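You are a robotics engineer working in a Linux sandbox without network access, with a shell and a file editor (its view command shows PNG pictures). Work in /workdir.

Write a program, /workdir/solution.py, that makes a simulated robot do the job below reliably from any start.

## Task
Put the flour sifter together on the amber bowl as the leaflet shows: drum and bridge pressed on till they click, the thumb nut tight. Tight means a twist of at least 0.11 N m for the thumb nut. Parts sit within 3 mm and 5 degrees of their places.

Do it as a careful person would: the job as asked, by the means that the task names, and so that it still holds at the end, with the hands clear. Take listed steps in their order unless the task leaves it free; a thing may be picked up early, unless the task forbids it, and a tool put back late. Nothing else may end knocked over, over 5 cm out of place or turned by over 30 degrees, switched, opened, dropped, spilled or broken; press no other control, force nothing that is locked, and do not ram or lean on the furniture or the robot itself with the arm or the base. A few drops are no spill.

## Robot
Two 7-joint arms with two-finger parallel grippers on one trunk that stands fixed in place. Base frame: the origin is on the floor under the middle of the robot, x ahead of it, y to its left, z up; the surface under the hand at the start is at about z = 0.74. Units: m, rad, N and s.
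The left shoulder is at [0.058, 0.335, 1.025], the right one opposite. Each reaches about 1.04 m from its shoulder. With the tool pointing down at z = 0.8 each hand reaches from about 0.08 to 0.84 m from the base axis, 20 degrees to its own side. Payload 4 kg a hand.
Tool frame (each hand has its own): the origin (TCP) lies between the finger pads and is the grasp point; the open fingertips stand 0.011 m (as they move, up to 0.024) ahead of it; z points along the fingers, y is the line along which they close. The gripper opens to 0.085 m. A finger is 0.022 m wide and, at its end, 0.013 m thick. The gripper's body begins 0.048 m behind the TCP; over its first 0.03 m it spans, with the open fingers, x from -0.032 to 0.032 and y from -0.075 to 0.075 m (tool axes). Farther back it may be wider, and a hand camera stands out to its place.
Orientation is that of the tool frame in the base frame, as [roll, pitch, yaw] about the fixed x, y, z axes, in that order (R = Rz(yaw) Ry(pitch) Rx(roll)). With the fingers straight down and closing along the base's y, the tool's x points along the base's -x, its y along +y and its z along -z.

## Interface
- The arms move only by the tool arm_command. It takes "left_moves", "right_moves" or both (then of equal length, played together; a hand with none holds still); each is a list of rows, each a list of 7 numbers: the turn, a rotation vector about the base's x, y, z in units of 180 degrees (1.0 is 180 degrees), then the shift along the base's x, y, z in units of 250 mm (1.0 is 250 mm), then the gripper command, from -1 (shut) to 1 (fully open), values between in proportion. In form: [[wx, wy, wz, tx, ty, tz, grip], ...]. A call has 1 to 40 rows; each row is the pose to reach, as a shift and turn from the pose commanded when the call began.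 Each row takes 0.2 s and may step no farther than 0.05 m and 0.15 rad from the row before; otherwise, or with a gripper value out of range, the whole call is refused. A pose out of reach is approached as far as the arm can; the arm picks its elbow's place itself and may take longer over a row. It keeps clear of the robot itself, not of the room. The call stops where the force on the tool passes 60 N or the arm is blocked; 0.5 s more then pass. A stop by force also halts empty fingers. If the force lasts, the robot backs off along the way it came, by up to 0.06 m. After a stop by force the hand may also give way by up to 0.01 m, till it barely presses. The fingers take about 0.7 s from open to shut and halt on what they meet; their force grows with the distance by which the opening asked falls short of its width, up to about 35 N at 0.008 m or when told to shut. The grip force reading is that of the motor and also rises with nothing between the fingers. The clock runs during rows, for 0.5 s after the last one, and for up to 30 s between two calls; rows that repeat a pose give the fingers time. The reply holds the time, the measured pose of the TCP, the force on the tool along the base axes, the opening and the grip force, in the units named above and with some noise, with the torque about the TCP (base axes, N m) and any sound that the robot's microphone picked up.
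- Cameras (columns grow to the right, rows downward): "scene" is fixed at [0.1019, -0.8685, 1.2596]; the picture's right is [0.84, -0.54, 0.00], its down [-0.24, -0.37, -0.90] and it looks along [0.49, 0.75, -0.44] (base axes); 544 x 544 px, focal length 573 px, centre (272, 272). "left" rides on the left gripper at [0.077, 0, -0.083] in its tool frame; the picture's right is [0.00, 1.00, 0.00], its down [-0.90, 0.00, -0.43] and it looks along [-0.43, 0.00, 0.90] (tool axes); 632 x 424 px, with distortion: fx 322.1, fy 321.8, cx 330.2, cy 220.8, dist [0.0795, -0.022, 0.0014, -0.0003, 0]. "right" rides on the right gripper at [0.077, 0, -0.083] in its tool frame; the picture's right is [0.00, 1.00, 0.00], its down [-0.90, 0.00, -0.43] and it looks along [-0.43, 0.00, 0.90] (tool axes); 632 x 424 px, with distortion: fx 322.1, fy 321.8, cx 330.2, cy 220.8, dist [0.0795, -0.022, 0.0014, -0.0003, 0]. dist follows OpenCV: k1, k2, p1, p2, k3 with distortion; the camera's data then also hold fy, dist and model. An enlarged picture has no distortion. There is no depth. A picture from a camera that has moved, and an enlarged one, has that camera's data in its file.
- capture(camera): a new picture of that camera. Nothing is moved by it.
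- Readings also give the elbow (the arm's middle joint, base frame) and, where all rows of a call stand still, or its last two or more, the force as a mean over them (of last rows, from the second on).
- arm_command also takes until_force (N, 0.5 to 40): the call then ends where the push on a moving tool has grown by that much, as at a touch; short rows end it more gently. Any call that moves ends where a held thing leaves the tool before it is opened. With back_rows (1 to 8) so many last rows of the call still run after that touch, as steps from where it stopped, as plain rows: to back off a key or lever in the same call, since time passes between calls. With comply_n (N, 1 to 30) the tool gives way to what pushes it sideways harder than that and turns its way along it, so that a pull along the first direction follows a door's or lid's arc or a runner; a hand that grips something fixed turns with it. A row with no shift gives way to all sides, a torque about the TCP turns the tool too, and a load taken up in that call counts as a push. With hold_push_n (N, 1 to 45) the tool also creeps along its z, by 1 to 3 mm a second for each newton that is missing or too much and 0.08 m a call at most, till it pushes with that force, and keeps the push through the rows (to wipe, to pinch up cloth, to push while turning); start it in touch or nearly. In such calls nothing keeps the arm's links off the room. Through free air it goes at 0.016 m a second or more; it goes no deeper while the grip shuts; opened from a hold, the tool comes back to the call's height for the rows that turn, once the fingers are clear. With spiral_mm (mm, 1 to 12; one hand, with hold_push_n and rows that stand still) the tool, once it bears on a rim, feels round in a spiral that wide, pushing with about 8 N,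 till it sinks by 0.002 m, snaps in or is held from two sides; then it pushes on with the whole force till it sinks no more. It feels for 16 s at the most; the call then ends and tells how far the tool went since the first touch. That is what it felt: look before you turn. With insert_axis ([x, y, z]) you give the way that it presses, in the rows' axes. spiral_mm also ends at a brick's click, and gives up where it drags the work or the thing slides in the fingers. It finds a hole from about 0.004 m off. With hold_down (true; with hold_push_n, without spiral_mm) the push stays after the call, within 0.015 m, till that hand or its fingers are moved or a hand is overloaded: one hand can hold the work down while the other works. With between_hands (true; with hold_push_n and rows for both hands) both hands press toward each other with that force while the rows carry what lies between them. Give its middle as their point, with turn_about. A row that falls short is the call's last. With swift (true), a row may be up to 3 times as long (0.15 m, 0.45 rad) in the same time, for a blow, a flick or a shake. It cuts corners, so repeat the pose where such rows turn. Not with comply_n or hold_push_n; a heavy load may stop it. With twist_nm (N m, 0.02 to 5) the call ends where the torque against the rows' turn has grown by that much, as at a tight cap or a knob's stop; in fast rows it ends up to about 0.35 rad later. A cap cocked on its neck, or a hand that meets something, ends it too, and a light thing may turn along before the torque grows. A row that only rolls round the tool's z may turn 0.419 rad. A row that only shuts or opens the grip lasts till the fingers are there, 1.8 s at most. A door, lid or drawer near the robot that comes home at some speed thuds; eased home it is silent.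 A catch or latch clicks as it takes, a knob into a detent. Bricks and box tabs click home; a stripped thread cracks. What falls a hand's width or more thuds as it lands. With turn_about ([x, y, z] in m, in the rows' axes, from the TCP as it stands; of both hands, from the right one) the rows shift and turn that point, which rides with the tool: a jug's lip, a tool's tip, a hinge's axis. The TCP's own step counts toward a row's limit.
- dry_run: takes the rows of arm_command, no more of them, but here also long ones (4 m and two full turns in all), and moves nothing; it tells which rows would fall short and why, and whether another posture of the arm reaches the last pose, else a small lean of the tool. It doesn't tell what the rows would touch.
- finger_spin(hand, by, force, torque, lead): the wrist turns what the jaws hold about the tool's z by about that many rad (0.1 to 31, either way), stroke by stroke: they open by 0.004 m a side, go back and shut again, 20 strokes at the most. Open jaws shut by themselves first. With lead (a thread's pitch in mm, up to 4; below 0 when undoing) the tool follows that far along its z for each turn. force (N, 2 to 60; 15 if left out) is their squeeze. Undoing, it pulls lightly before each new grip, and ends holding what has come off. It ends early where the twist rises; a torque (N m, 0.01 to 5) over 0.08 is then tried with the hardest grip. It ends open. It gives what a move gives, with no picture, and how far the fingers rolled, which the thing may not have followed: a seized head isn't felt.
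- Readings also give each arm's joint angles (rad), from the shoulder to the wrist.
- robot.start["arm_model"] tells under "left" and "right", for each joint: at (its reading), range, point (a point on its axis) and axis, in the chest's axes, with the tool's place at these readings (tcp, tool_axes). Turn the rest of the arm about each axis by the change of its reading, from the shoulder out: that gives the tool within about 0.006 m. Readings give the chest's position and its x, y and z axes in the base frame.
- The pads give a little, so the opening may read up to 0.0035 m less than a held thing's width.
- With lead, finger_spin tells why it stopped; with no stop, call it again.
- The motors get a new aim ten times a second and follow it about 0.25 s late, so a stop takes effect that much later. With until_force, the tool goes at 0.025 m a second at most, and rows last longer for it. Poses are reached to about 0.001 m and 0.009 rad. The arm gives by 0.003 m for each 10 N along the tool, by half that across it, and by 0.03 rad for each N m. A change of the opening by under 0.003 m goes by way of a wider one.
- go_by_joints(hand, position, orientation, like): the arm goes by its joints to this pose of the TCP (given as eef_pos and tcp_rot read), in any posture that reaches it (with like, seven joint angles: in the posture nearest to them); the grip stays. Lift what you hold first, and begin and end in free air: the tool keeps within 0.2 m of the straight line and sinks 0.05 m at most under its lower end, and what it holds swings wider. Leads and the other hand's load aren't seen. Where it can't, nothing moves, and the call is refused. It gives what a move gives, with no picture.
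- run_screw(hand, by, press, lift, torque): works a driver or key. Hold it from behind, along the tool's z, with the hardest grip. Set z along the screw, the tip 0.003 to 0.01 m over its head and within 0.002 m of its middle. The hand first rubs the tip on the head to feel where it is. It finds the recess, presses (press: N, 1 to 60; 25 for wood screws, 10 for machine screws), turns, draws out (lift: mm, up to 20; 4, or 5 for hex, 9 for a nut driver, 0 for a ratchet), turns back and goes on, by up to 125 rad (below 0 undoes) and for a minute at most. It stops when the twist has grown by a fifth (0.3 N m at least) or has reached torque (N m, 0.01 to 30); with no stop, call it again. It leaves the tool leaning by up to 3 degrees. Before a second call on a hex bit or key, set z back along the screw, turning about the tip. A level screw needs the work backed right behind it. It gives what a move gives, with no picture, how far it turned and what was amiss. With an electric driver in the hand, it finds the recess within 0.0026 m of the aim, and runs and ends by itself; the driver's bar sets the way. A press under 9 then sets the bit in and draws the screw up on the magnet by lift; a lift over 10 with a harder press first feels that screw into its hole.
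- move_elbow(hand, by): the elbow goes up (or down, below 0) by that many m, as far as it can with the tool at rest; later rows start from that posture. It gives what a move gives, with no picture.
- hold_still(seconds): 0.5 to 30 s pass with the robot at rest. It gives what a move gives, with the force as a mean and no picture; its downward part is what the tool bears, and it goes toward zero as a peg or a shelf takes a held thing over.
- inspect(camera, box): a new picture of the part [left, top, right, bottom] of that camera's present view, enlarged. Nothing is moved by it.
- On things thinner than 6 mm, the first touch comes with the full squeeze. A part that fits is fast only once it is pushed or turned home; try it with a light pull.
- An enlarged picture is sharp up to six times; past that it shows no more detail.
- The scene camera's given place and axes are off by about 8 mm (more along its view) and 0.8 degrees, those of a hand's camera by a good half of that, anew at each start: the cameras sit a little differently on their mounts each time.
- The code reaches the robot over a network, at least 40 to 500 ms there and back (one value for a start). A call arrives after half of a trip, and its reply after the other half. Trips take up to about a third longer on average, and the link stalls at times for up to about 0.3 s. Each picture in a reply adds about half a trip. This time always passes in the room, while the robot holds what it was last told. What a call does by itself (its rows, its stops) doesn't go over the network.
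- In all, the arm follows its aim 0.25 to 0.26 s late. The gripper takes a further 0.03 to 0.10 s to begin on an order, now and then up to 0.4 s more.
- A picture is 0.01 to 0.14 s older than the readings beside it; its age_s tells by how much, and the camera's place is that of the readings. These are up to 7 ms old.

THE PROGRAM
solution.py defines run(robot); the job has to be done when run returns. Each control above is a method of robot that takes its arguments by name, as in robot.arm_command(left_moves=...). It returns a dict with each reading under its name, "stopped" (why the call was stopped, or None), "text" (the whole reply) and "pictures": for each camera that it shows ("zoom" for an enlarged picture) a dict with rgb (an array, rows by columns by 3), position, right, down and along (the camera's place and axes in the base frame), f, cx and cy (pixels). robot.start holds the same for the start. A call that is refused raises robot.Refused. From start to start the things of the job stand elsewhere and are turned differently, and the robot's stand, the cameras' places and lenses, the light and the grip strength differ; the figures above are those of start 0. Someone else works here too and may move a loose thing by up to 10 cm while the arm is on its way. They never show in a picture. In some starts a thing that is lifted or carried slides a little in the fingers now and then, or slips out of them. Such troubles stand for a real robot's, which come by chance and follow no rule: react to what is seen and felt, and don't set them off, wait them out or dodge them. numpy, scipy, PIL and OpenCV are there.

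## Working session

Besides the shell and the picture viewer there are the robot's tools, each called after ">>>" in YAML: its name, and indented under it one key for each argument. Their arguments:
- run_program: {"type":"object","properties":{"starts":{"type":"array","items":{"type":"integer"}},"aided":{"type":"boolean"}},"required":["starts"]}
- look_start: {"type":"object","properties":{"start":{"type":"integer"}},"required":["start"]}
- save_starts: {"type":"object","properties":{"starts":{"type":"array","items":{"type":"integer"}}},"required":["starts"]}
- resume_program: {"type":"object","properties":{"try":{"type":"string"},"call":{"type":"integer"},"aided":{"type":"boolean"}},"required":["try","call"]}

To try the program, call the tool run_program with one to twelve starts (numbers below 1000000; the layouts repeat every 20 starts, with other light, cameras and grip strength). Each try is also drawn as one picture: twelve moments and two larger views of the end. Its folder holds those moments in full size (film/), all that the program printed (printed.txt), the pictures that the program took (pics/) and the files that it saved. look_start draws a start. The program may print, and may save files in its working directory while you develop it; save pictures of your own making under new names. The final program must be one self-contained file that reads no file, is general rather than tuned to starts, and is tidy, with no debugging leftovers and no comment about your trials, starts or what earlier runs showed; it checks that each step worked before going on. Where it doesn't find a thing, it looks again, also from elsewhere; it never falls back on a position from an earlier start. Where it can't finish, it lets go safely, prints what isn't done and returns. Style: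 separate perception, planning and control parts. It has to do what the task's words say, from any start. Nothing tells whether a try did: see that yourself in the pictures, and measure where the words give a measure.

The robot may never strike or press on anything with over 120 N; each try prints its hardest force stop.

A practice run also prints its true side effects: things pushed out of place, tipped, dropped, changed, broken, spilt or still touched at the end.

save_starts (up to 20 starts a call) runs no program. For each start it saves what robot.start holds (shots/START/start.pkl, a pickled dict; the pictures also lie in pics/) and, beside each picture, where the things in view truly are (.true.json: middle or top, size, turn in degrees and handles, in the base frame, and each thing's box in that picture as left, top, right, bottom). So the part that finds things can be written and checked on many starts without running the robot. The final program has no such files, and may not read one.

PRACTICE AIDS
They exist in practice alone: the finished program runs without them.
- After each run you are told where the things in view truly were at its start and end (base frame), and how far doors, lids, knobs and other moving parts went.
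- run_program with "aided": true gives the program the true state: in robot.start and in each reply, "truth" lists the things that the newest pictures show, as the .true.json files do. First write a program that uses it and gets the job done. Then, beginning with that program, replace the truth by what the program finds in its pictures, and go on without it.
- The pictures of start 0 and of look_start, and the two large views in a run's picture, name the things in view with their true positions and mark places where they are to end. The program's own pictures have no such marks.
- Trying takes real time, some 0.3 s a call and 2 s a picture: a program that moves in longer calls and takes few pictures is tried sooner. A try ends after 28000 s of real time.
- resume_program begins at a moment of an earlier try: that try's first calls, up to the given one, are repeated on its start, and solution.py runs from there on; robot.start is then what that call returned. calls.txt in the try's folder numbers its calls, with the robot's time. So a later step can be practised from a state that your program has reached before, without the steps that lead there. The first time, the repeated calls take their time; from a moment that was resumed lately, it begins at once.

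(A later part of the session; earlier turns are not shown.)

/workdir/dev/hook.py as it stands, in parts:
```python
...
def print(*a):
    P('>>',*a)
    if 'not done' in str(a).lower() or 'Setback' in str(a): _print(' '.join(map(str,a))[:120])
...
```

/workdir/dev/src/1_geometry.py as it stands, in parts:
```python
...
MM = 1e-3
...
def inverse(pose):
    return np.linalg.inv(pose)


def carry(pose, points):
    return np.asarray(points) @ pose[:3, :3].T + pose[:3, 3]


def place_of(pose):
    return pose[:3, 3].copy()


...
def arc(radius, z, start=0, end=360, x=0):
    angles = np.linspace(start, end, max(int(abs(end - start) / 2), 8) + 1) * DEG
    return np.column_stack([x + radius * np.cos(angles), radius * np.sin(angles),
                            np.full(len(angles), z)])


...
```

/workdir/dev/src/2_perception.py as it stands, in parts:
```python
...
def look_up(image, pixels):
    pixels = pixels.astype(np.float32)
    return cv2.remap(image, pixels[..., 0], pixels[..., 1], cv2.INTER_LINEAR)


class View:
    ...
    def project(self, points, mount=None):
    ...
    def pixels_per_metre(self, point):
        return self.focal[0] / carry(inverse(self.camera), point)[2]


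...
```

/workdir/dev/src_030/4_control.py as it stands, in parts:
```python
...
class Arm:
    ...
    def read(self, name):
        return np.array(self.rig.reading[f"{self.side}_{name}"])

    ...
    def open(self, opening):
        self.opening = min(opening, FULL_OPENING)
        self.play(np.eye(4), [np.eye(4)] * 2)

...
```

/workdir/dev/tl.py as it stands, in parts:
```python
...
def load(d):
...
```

View /workdir/pics/m.png

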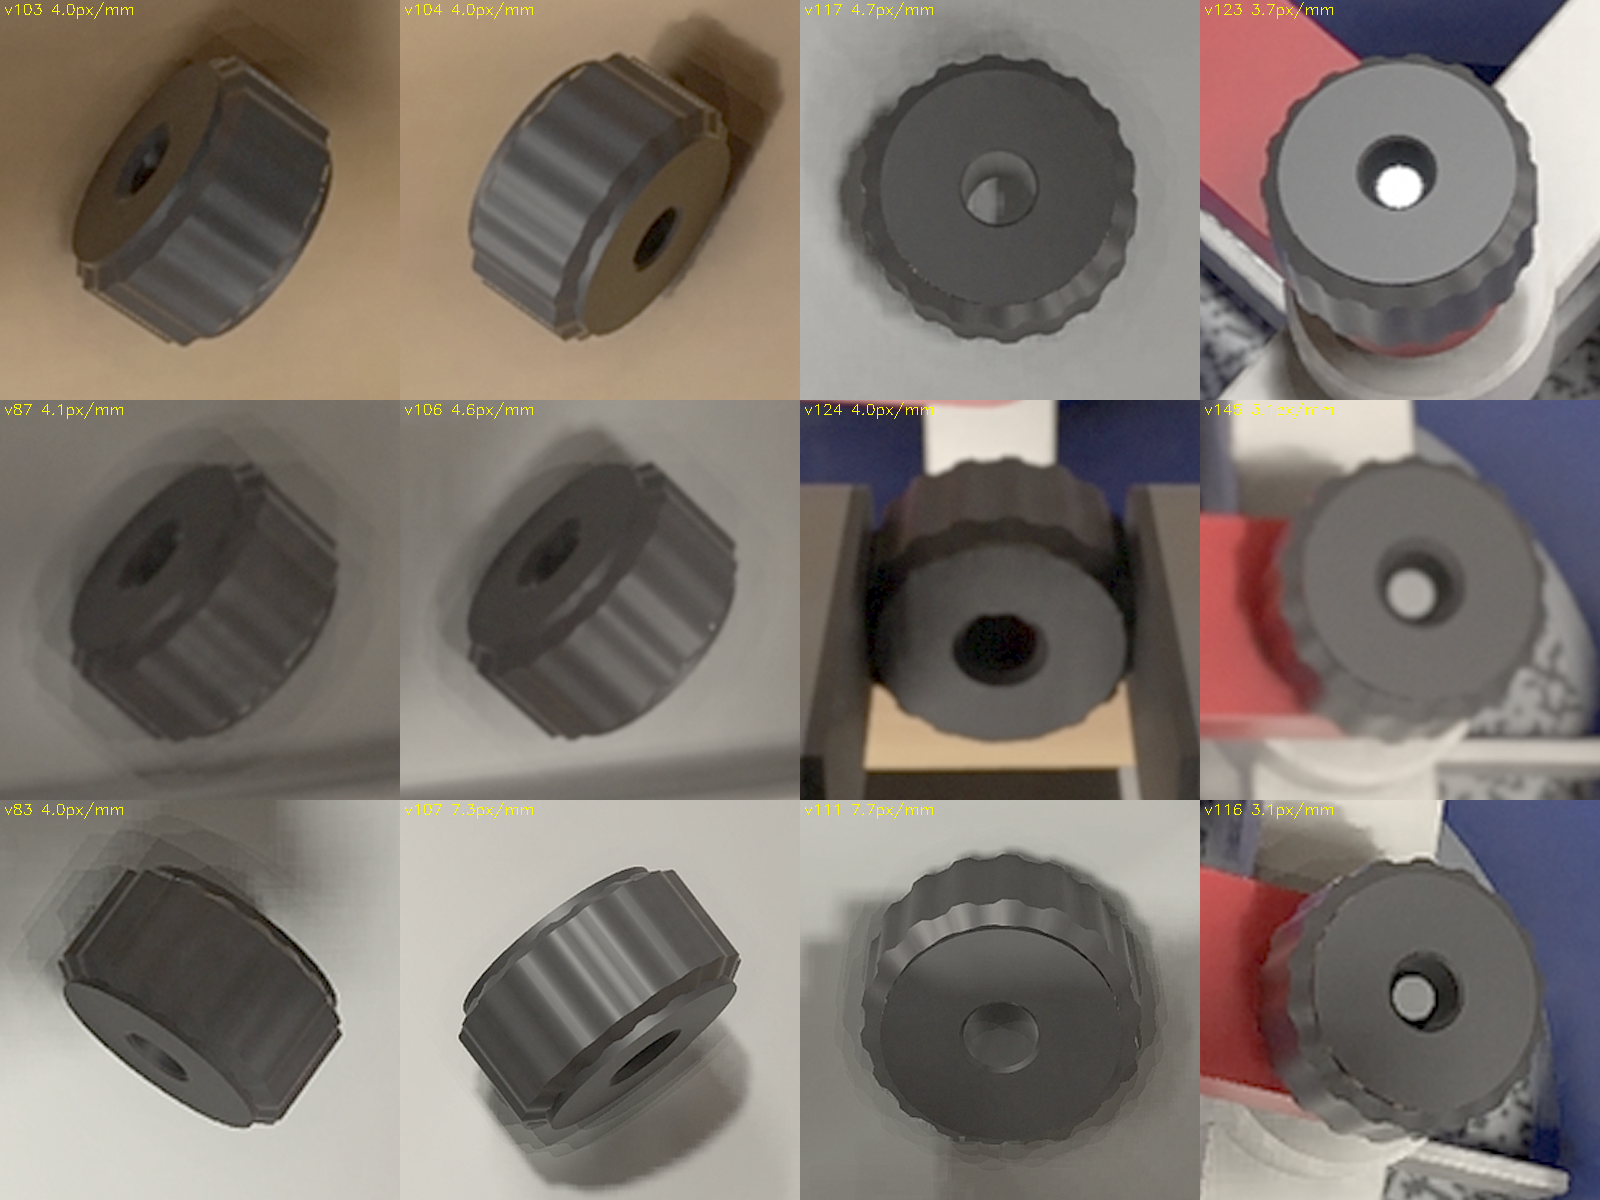

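```bash
cd /workdir/dev; cat > t_face2.py <<'E'
exec(open('/workdir/dev/tl.py').read())
R=np.arange(2.6,5.3,.2)
def prof(v,P):
    eye=carry(inverse(P),place_of(v.camera)); z=13.8 if eye[2]>.007 else 0.2
    out=[]
    for r in R:
        pts=carry(P,arc(r,z)[::4]*MM); px=v.project(pts); al=np.gradient(px,axis=0); al/=np.linalg.norm(al,axis=1)[:,None]; n=al[:,::-1]*(1,-1)
        du,dv=(look_up(s,px[None])[0] for s in v.slopes)
        out.append(np.median(np.linalg.norm(du*n[:,:1]+dv*n[:,1:],axis=1))/v.faint)
    return np.array(out),z,np.degrees(np.arccos(abs(eye[2]-z*MM)/np.linalg.norm(eye)))
for d in [x for a in sys.argv[1:] for x in sorted(glob.glob('/workdir/runs/'+a))]:
    if not os.path.exists(d+'/log.pkl'): continue
    V,L=load(d); seen=set()
    for i,l in enumerate(L):
        if l['shape']=='thumb nut' and len(l['views'])==2 and l['spread'][0]==1.5:
            for k in l['views']:
                v=V[k]; t=[t for n,t in v.truth.items() if 'nut' in n][0]; p,z,a=prof(v,l['fit'][0])
                print(d[-3:],f"v{k:3d} tilt{t['tilt']:3d} z{z:4.1f} a{a:2.0f} {v.pixels_per_metre(place_of(l['fit'][0]))/1e3:.1f}px",' '.join(f'{x:4.1f}' for x in p))
E
echo "                                  2.6  2.8  3.0  3.2  3.4  3.6  3.8  4.0  4.2  4.4  4.6  4.8  5.0  5.2"; python3 t_face2.py '034*' '030*'
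```

```text
                                  2.6  2.8  3.0  3.2  3.4  3.6  3.8  4.0  4.2  4.4  4.6  4.8  5.0  5.2
504 v 83 tilt  0 z13.8 a32 6.9px  1.1  1.4  4.3 15.8 22.6 24.3 28.9  9.6  0.5  0.3  0.3  0.3  0.3  0.3
504 v 84 tilt  0 z13.8 a53 8.1px  0.8  0.9  1.8 12.5 19.5  8.5  5.8  1.0  0.8  0.6  0.6  0.6  0.6  0.5
504 v 88 tilt 90 z 0.2 a65 6.6px  2.5  6.6 10.9 12.6 14.8 11.4 10.7  9.1  3.4  0.9  0.9  0.9  0.6  0.5
504 v 89 tilt 90 z13.8 a53 8.1px  3.2  3.8  2.3  1.6  1.0  1.0  1.4  1.3  1.8  3.8  1.3  0.7  0.6  0.5
504 v114 tilt 90 z 0.2 a64 7.5px  1.2  2.2  1.8  1.7  2.5  3.2  3.6  5.0  4.3  4.2  4.3  1.5  0.8  0.8
504 v115 tilt 90 z13.8 a53 8.1px  1.1  1.4  2.8  4.3  4.2  1.6  4.6  1.9  1.0  0.8  0.6  0.7  0.8  0.7
504 v117 tilt  0 z13.8 a19 4.7px  4.5  2.8  3.5  9.8 13.9  7.6  1.9  4.8  1.7  0.7  0.5  0.5  0.5  0.5
504 v118 tilt  0 z13.8 a37 7.5px  1.3  1.6  2.0  3.6 11.9  4.0 12.2  5.1  0.7  0.6  0.4  0.4  0.5  0.4
505 v 69 tilt  0 z13.8 a25 5.0px  2.3  2.9  5.4  9.5 17.2 20.7 20.3 11.2  2.9  0.7  0.5  0.4  0.3  0.4
505 v 70 tilt  0 z13.8 a52 8.2px  1.0  1.8  6.5 26.9 23.9 15.7 16.2  4.7  0.4  0.3  0.3  0.3  0.3  0.2
505 v 74 tilt 90 z 0.2 a71 7.5px  4.6  6.0  7.8  6.2  7.1  7.1  6.6  4.7  2.7  1.8  0.7  0.6  0.5  0.4
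505 v 75 tilt 90 z13.8 a53 8.1px  1.5  1.8  0.9  1.4  1.5  1.4  2.0  2.2  2.0  3.5  2.4  1.0  0.7  0.6
505 v117 tilt 90 z13.8 a87 6.2px 21.1 20.4 19.0 17.5 16.3 14.5 13.1 10.6  8.3  5.9  4.4  4.1  5.0  4.4
505 v118 tilt 90 z13.8 a53 8.2px  1.6  1.2  1.1  1.0  1.1  1.0  1.1  1.5  1.3  3.4  1.9  1.0  0.9  0.7
505 v120 tilt180 z13.8 a32 7.0px  1.3  2.4  2.7  2.5  1.6  1.6  0.9  3.5 15.1 18.4  9.4  1.1  0.3  0.2
505 v121 tilt180 z13.8 a38 7.5px  1.2  1.7  2.4  3.8  3.7  3.6  1.1  2.7  7.6 10.3  5.3  1.3  0.8  0.6
506 v 65 tilt  0 z13.8 a32 6.2px  1.2  1.1  3.5 19.0 28.1 21.1 17.6  5.0  0.5  0.3  0.4  0.4  0.4  0.4
506 v 66 tilt  0 z13.8 a52 8.1px  1.3  1.4  2.3 14.8 21.7  7.5 11.8  2.8  0.5  0.5  0.4  0.3  0.4  0.3
506 v 70 tilt 90 z13.8 a80 7.3px 13.9 12.7 11.7 12.8 14.1  9.9 10.4  9.4  5.2  2.0  1.0  0.5  0.4  0.5
506 v 71 tilt 90 z 0.2 a78 9.0px  1.4  2.0  2.2  2.8  4.5  6.6  8.8 12.1 13.4  9.3  4.9  1.2  0.7  0.8
506 v107 tilt 90 z 0.2 a81 7.4px  1.8  1.4  2.4  4.2  6.7  9.9 13.3 16.5 18.2 16.2 12.8  8.1  3.7  1.8
506 v108 tilt 90 z13.8 a54 8.1px  0.8  1.1  2.9  2.3  5.8  1.4  4.1  1.2  0.7  0.6  0.5  0.5  0.5  0.5
506 v110 tilt  0 z13.8 a35 7.1px  1.3  1.5  1.9  3.9  3.6 18.6 29.2  9.9  0.5  0.3  0.2  0.2  0.2  0.2
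506 v111 tilt  0 z13.8 a37 7.4px  0.7  1.0  2.1  2.5  7.5  5.1  5.2  1.9  0.7  0.6  0.6  0.6  0.7  0.7
507 v 71 tilt  0 z13.8 a31 4.6px  5.1  6.9  7.7 11.1 16.2 11.8 13.8 13.1  3.7  0.7  0.5  0.4  0.4  0.3
507 v 72 tilt  0 z13.8 a54 8.1px  1.1  2.0  7.2 12.0 10.7 22.2 27.8  6.1  0.5  0.4  0.3  0.3  0.2  0.3
507 v 76 tilt 90 z13.8 a77 4.8px  5.6  6.4  7.8  8.0  8.9  8.6  8.5  7.8  5.8  3.5  2.2  1.1  0.7  0.6
507 v 77 tilt 90 z 0.2 a78 9.2px  1.6  2.1  3.1  4.1  5.7  7.8  8.6  8.4  5.8  4.5  2.0  1.1  1.1  0.8
308 v 63 tilt  0 z13.8 a31 7.0px  1.1  0.8  3.2 14.2 24.5 27.8 37.6 12.1  0.5  0.3  0.2  0.3  0.2  0.2
308 v 64 tilt  0 z13.8 a38 8.0px  0.9  0.8  1.1  8.4 17.9  3.8  3.2  1.6  0.8  0.7  0.7  0.7  0.6  0.6
315 v 63 tilt  0 z13.8 a20 4.6px  2.1  3.5  6.9 10.8 15.4 16.6 14.6  7.5  2.4  0.5  0.3  0.4  0.3  0.3
315 v 64 tilt  0 z13.8 a39 7.6px  1.0  1.0  3.0 16.2 21.2 17.2 16.4  5.0  1.0  0.6  0.4  0.4  0.4  0.5
316 v 64 tilt  0 z13.8 a32 7.1px  1.0  1.0  2.3 14.5 23.4 20.9 26.0  8.6  0.5  0.3  0.3  0.3  0.3  0.2
316 v 65 tilt  0 z13.8 a38 7.6px  0.9  0.9  2.6 11.0 22.3  5.5  7.1  1.9  0.6  0.6  0.6  0.6  0.5  0.5
317 v 63 tilt  0 z13.8 a32 7.1px  1.1  1.8  4.6 14.3 14.4 13.8  4.9  2.4  0.6  0.4  0.4  0.4  0.3  0.2
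317 v 64 tilt  0 z13.8 a38 7.6px  1.1  1.1  2.8 15.1 30.0 20.4 27.3  8.3  0.8  0.5  0.4  0.3  0.3  0.3
318 v 59 tilt  0 z13.8 a34 7.3px  0.7  0.7  4.1 19.3 22.5 27.3 27.1  8.3  0.7  0.3  0.2  0.2  0.2  0.3
318 v 60 tilt  0 z13.8 a36 7.5px  0.8  1.0  2.2  8.3 15.5  8.4  7.6  2.4  0.8  0.6  0.6  0.6  0.7  0.6
319 v 63 tilt  0 z13.8 a33 7.3px  1.2  1.3  3.1 11.7 19.8 14.1  9.7  2.7  0.6  0.5  0.5  0.5  0.5  0.5
319 v 64 tilt  0 z13.8 a39 8.0px  1.1  0.7  1.5 11.0 19.8 25.5 26.2  6.4  0.6  0.4  0.3  0.3  0.3  0.3
320 v 59 tilt  0 z13.8 a19 4.6px  2.1  3.5  6.8 11.5 19.4 23.6 22.6 13.8  4.9  0.6  0.3  0.2  0.2  0.3
320 v 60 tilt  0 z13.8 a39 7.5px  1.2  1.6  5.1 21.6 21.8 15.3 14.4  5.3  0.5  0.4  0.4  0.4  0.3  0.3
321 v 63 tilt  0 z13.8 a33 7.2px  1.0  1.3  2.1  2.7  4.9 13.9 22.5  9.1  0.8  0.3  0.3  0.2  0.2  0.2
321 v 64 tilt  0 z13.8 a38 7.6px  1.4  1.3  2.1  3.1  3.4  3.5  3.5  2.4  1.4  0.9  0.7  0.6  0.8  0.6
322 v 74 tilt  0 z13.8 a32 7.0px  1.5  1.4  3.5 18.9 23.7 13.6 16.4  6.8  0.6  0.4  0.3  0.3  0.4  0.3
322 v 75 tilt  0 z13.8 a37 7.5px  0.9  0.8  2.1 12.7 23.0 26.2 29.9  8.6  0.5  0.3  0.3  0.4  0.4  0.4
323 v 63 tilt  0 z13.8 a32 6.9px  1.3  1.3  3.2 12.8 17.8 13.8 16.3  5.2  0.6  0.4  0.4  0.4  0.4  0.4
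323 v 64 tilt  0 z13.8 a37 7.8px  1.1  0.8  1.1  9.2 17.5 25.6 29.8  7.8  0.5  0.3  0.4  0.4  0.3  0.3
324 v 59 tilt  0 z13.8 a34 7.0px  1.8  2.0  2.6  2.0  7.0  1.6 10.1  3.2  0.5  0.4  0.4  0.5  0.5  0.4
324 v 60 tilt  0 z13.8 a37 7.5px  0.8  1.5  1.6  3.0  5.3  4.1 11.3  3.8  1.2  0.7  0.6  0.7  0.6  0.5
325 v 63 tilt  0 z13.8 a26 5.1px  1.8  2.0  7.1 16.8 24.7 26.0 25.0 12.7  2.3  0.5  0.5  0.4  0.4  0.4
325 v 64 tilt  0 z13.8 a37 7.4px  1.2  1.3  3.5 13.0 23.6 21.9 24.3  5.1  0.8  0.5  0.3  0.4  0.4  0.4
```

```bash
cd /workdir/dev; grep -B1 "go_by_" ../runs/0{28,29,30,31,33,34}*/out.txt | grep -v "^--" | sed -E "s/.*runs.(.*)_start(.*).out.txt/\2/; s/\{'hand.*\} //; s/ f\[[^]]*\]//" | cut -c1-150 | head -60; python3 - <<'E'
import json,glob,numpy as np
R=[]
for d in sorted(glob.glob('/workdir/shots/*')):
    T={}
    for f in glob.glob(d+'/**/*.true.json',recursive=True):
        j=json.load(open(f)); j=j if isinstance(j,list) else j.get('things',j)
        for t in j: T[t['name']]=t.get('centre') or t.get('middle')
    tr=[v for n,v in T.items() if 'tray' in n]; dx=np.mean([t[0] for t in tr])
    P=np.array([v for n,v in T.items() if 'tray' not in n and 'leaf' not in n]); lf=[v for n,v in T.items() if 'leaf' in n]
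    R.append([dx,P[:,0].min()-dx,P[:,0].max()-dx,P[:,1].min(),P[:,1].max(),lf[0][0]-dx if lf else np.nan])
R=np.array(R); print(np.nanmin(R,0).round(3),np.nanmax(R,0).round(3))
E
```

```text
305-  c258 t429 arm_co l 17  p[368.7 559.7 999.5] w45.8 q[ 1.5 -0.6  1.6  1.8  0.7  1.4 -0. ] 
305:  c259 t434 go_by_ l  p[ 369.8  560.2 1000.1] w45.8 q[-0.3  0.2  0.4  1.8 -0.1  1.2  0.7] 
308-  c296 t534 arm_co l 1  p[ 472.4  167.2 1005.7] w45.6 q[ 3.1 -0.8  1.7  1.7  1.2  1.8 -1.4] 
308:  c297 t540 go_by_ l  p[ 455.8  122.8 1003. ] w45.6 q[ 0.8  0.5 -0.2  1.6  0.8  1.4 -1.1] 
309-  c63 t75 arm_co l 13  p[ 370.4  560.5 1001.7] w85.2 q[ 1.6 -0.9  1.4  1.8  0.8  1.6 -0.3] 
309:  c64 t81 go_by_ l  p[ 370.5  559.7 1000. ] w85.2 q[-0.3  0.2  0.4  1.8 -0.1  1.2  0.7] 
314-  c44 t57 arm_co l 14  p[370.1 557.6 999.8] w85.3 q[ 1.5 -0.7  1.6  1.8  0.7  1.4 -0.1] 
314:  c45 t63 go_by_ l  p[ 369.8  560.4 1000.2] w85.3 q[-0.3  0.2  0.4  1.8 -0.1  1.2  0.7] 
314-  c266 t438 arm_co l 15  p[372.4 559.3 999.8] w46.3 q[ 1.5 -0.8  1.5  1.8  0.8  1.5 -0.2] 
314:  c267 t443 go_by_ l  p[370.1 560.3 999.6] w46.3 q[-0.3  0.2  0.4  1.8 -0.1  1.2  0.8] 
308-  c230 t359 arm_co l 1  p[ 349.8  116.4 1002.1] w45.7 q[ 3.  -0.7  1.5  1.9  0.9  1.6 -1.7] 
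308:  c231 t366 go_by_ l  p[ 338.4   90.9 1002.3] w45.7 q[ 0.6  0.4 -0.7  1.8  0.7  1.5 -1.5] 
317-  c223 t442 arm_co l 18  p[ 371.7  559.  1000.2] w45.9 q[ 1.5 -0.6  1.7  1.8  0.6  1.3  0. ] 
317:  c224 t447 go_by_ l  p[ 370.5  559.3 1000.8] w45.9 q[-0.3  0.2  0.4  1.8 -0.1  1.2  0.7] 
318-  c44 t55 arm_co l 16  p[370.4 561.7 999.4] w85.3 q[ 1.6 -0.8  1.4  1.8  0.8  1.6 -0.2] 
318:  c45 t61 go_by_ l  p[ 369.9  559.9 1000.2] w85.3 q[-0.3  0.2  0.4  1.8 -0.1  1.2  0.7] 
321-  c49 t72 arm_co l 15  p[ 366.8  559.6 1003. ] w85.0 q[ 1.5 -0.6  1.7  1.8  0.6  1.3  0. ] 
321:  c50 t78 go_by_ l  p[ 370.   560.  1000.2] w85.0 q[-0.3  0.2  0.4  1.8 -0.1  1.2  0.7] 
324-  c217 t346 arm_co l 16  p[370.7 560.8 998.7] w45.6 q[ 1.5 -0.6  1.7  1.8  0.6  1.3  0.1] 
324:  c218 t351 go_by_ l  p[369.7 560.4 999.4] w45.6 q[-0.3  0.2  0.4  1.8 -0.1  1.2  0.8] 
324-  c277 t445 arm_co r 16  p[ 371.8 -560.3 1000.5] w37.8 q[-3.  -0.4 -1.9  1.7 -0.4  1.3  1.1] 
324:  c278 t452 go_by_ r  p[ 369.6 -560.1 1000.3] w37.8 q[-0.4  0.2  0.3  1.8 -0.1  1.2  0.7] 
325-  c226 t449 arm_co l 17  p[ 370.5  560.7 1000.3] w45.8 q[ 1.5 -0.6  1.6  1.8  0.7  1.4 -0. ] 
325:  c227 t455 go_by_ l  p[ 370.   560.2 1000. ] w45.8 q[-0.4  0.2  0.4  1.8 -0.1  1.2  0.7] 
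404-  c44 t70 arm_co l 15  p[370.5 559.  999.6] w84.8 q[ 1.6 -0.9  1.4  1.8  0.9  1.6 -0.3] 
404:  c45 t76 go_by_ l  p[370.  559.7 999.8] w84.8 q[-0.3  0.2  0.4  1.8 -0.1  1.2  0.7] 
406-  c199 t312 arm_co r 9  p[ 369.8 -559.7  999.2] w36.7 q[ 1.6 -0.5  1.8  1.8  0.5  1.3  0.2] 
406:  c200 t318 go_by_ r  p[ 369.5 -559.6 1000.1] w36.7 q[-0.3  0.2  0.4  1.8 -0.1  1.2  0.7] 
500-  c337 t584 arm_co r 4  p[ 590.  -446.7  891.9] w35.6 q[ 0.4  1.3  1.8  1.6  1.6 -1.8 -3.1] | right hand out of reach, approached as far as the ar
500:  c338 t595 go_by_ r  p[ 602.6 -471.8 1003.1] w35.6 q[-0.2  0.6  0.1  1.1 -0.1  1.4 -2.3] 
501-  c49 t74 arm_co l 15  p[ 371.   559.5 1000.9] w85.3 q[ 1.6 -0.5  1.8  1.8  0.5  1.3  0.1] 
501:  c50 t80 go_by_ l  p[ 369.9  560.1 1000.1] w85.3 q[-0.3  0.2  0.4  1.8 -0.1  1.2  0.7] 
501-  c237 t423 arm_co l 2  p[ 375.4 -108.7  979.4] w17.9 q[1.3 1.1 0.6 0.5 0.1 2.  0.9] | left hand out of reach, approached as far as the arm can: r
501:>> Setback in lay go_by_joints was refused: it found no way there; nothing moved
501-  File "solution.py", line 1044, in untangle
501:    self.rig.call("go_by_joints", hand=self.side, position=place_of(pose).tolist(), like=like,
501-    raise Setback(f"{control} was refused: {refusal}") from None
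501:<run_path>.Setback: go_by_joints was refused: it found no way there; nothing moved
503-  c276 t456 arm_co r 3  p[ 650.2 -489.3  982.1] w17.8 q[-0.7  1.3 -1.   0.2  0.1  2.  -1.3] | right hand out of reach, approached as far as the ar
503:>> Setback in lay go_by_joints was refused: it found no way there; nothing moved
503-  File "solution.py", line 1044, in untangle
503:    self.rig.call("go_by_joints", hand=self.side, position=place_of(pose).tolist(), like=like,
503-    raise Setback(f"{control} was refused: {refusal}") from None
503:<run_path>.Setback: go_by_joints was refused: it found no way there; nothing moved
504-  c519 t974 arm_co r 17  p[ 368.5 -560.  1000.2] w38.3 q[-1.5  0.8 -1.7  1.7 -2.3 -1.6  2.9] 
504:  c520 t985 go_by_ r  p[ 370.  -559.9  999.9] w38.3 q[-0.4  0.2  0.3  1.8 -0.1  1.2  0.7] 
505-  c234 t394 arm_co l 17  p[369.  560.2 999.5] w46.0 q[ 1.5 -0.7  1.6  1.8  0.7  1.4 -0.1] 
505:  c235 t400 go_by_ l  p[370.1 560.3 999.9] w46.0 q[-0.3  0.2  0.4  1.8 -0.1  1.2  0.7] 
505-  c489 t886 arm_co r 16  p[ 368.6 -561.3  999.5] w36.0 q[-3.  -0.5 -1.9  1.7 -0.5  1.3  1.2] 
505:  c490 t893 go_by_ r  p[ 369.7 -560.1  999.9] w36.0 q[-0.4  0.2  0.3  1.8 -0.1  1.2  0.7] 
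505-  c505 t910 arm_co l 4  p[ 248.5 -268.8  894.3] w40.8 q[ 1.4  0.9 -0.3  1.1  0.7  1.2  2.6] | left hand out of reach, approached as far as the arm
505:  c506 t924 go_by_ l  p[ 314.2 -287.7 1019.6] w40.4 q[ 0.9  0.9 -0.5  0.6  0.2  1.6 -2. ] 
506-  c378 t702 arm_co r 2  p[605.4 -68.9 963.9] w20.3 q[-0.1  1.4 -2.1  1.2 -1.6 -1.9  3.1] | right hand out of reach, approached as far as the arm c
506:>> Setback: go_by_joints was refused: it found no way there; nothing moved.
506-  c383 t720 arm_co r 12  p[ 370.4 -557.4 1001.4] w33.6 q[-1.4  1.1 -2.   1.7 -2.1 -1.8  2.7] 
506:>> Setback: go_by_joints was refused: it found no way there; nothing moved.
506-  c386 t723 arm_co r 2  p[ 370.7 -560.2 1000. ] w47.7 q[-1.4  1.1 -2.   1.7 -2.1 -1.8  2.7] 
506:  c387 t734 go_by_ r  p[ 370.4 -560.1 1000.3] w47.7 q[-0.4  0.2  0.3  1.8 -0.1  1.2  0.7] 
507-  c44 t72 arm_co l 13  p[371.6 560.  999.5] w85.1 q[ 1.5 -0.7  1.6  1.8  0.7  1.4 -0.1] 
507:  c45 t78 go_by_ l  p[370.  560.5 999.5] w85.1 q[-0.3  0.2  0.4  1.8 -0.1  1.2  0.8] 
[ 0.398 -0.154  0.08  -0.596  0.242  0.282] [ 0.608 -0.076  0.146 -0.28   0.553  0.301]
```

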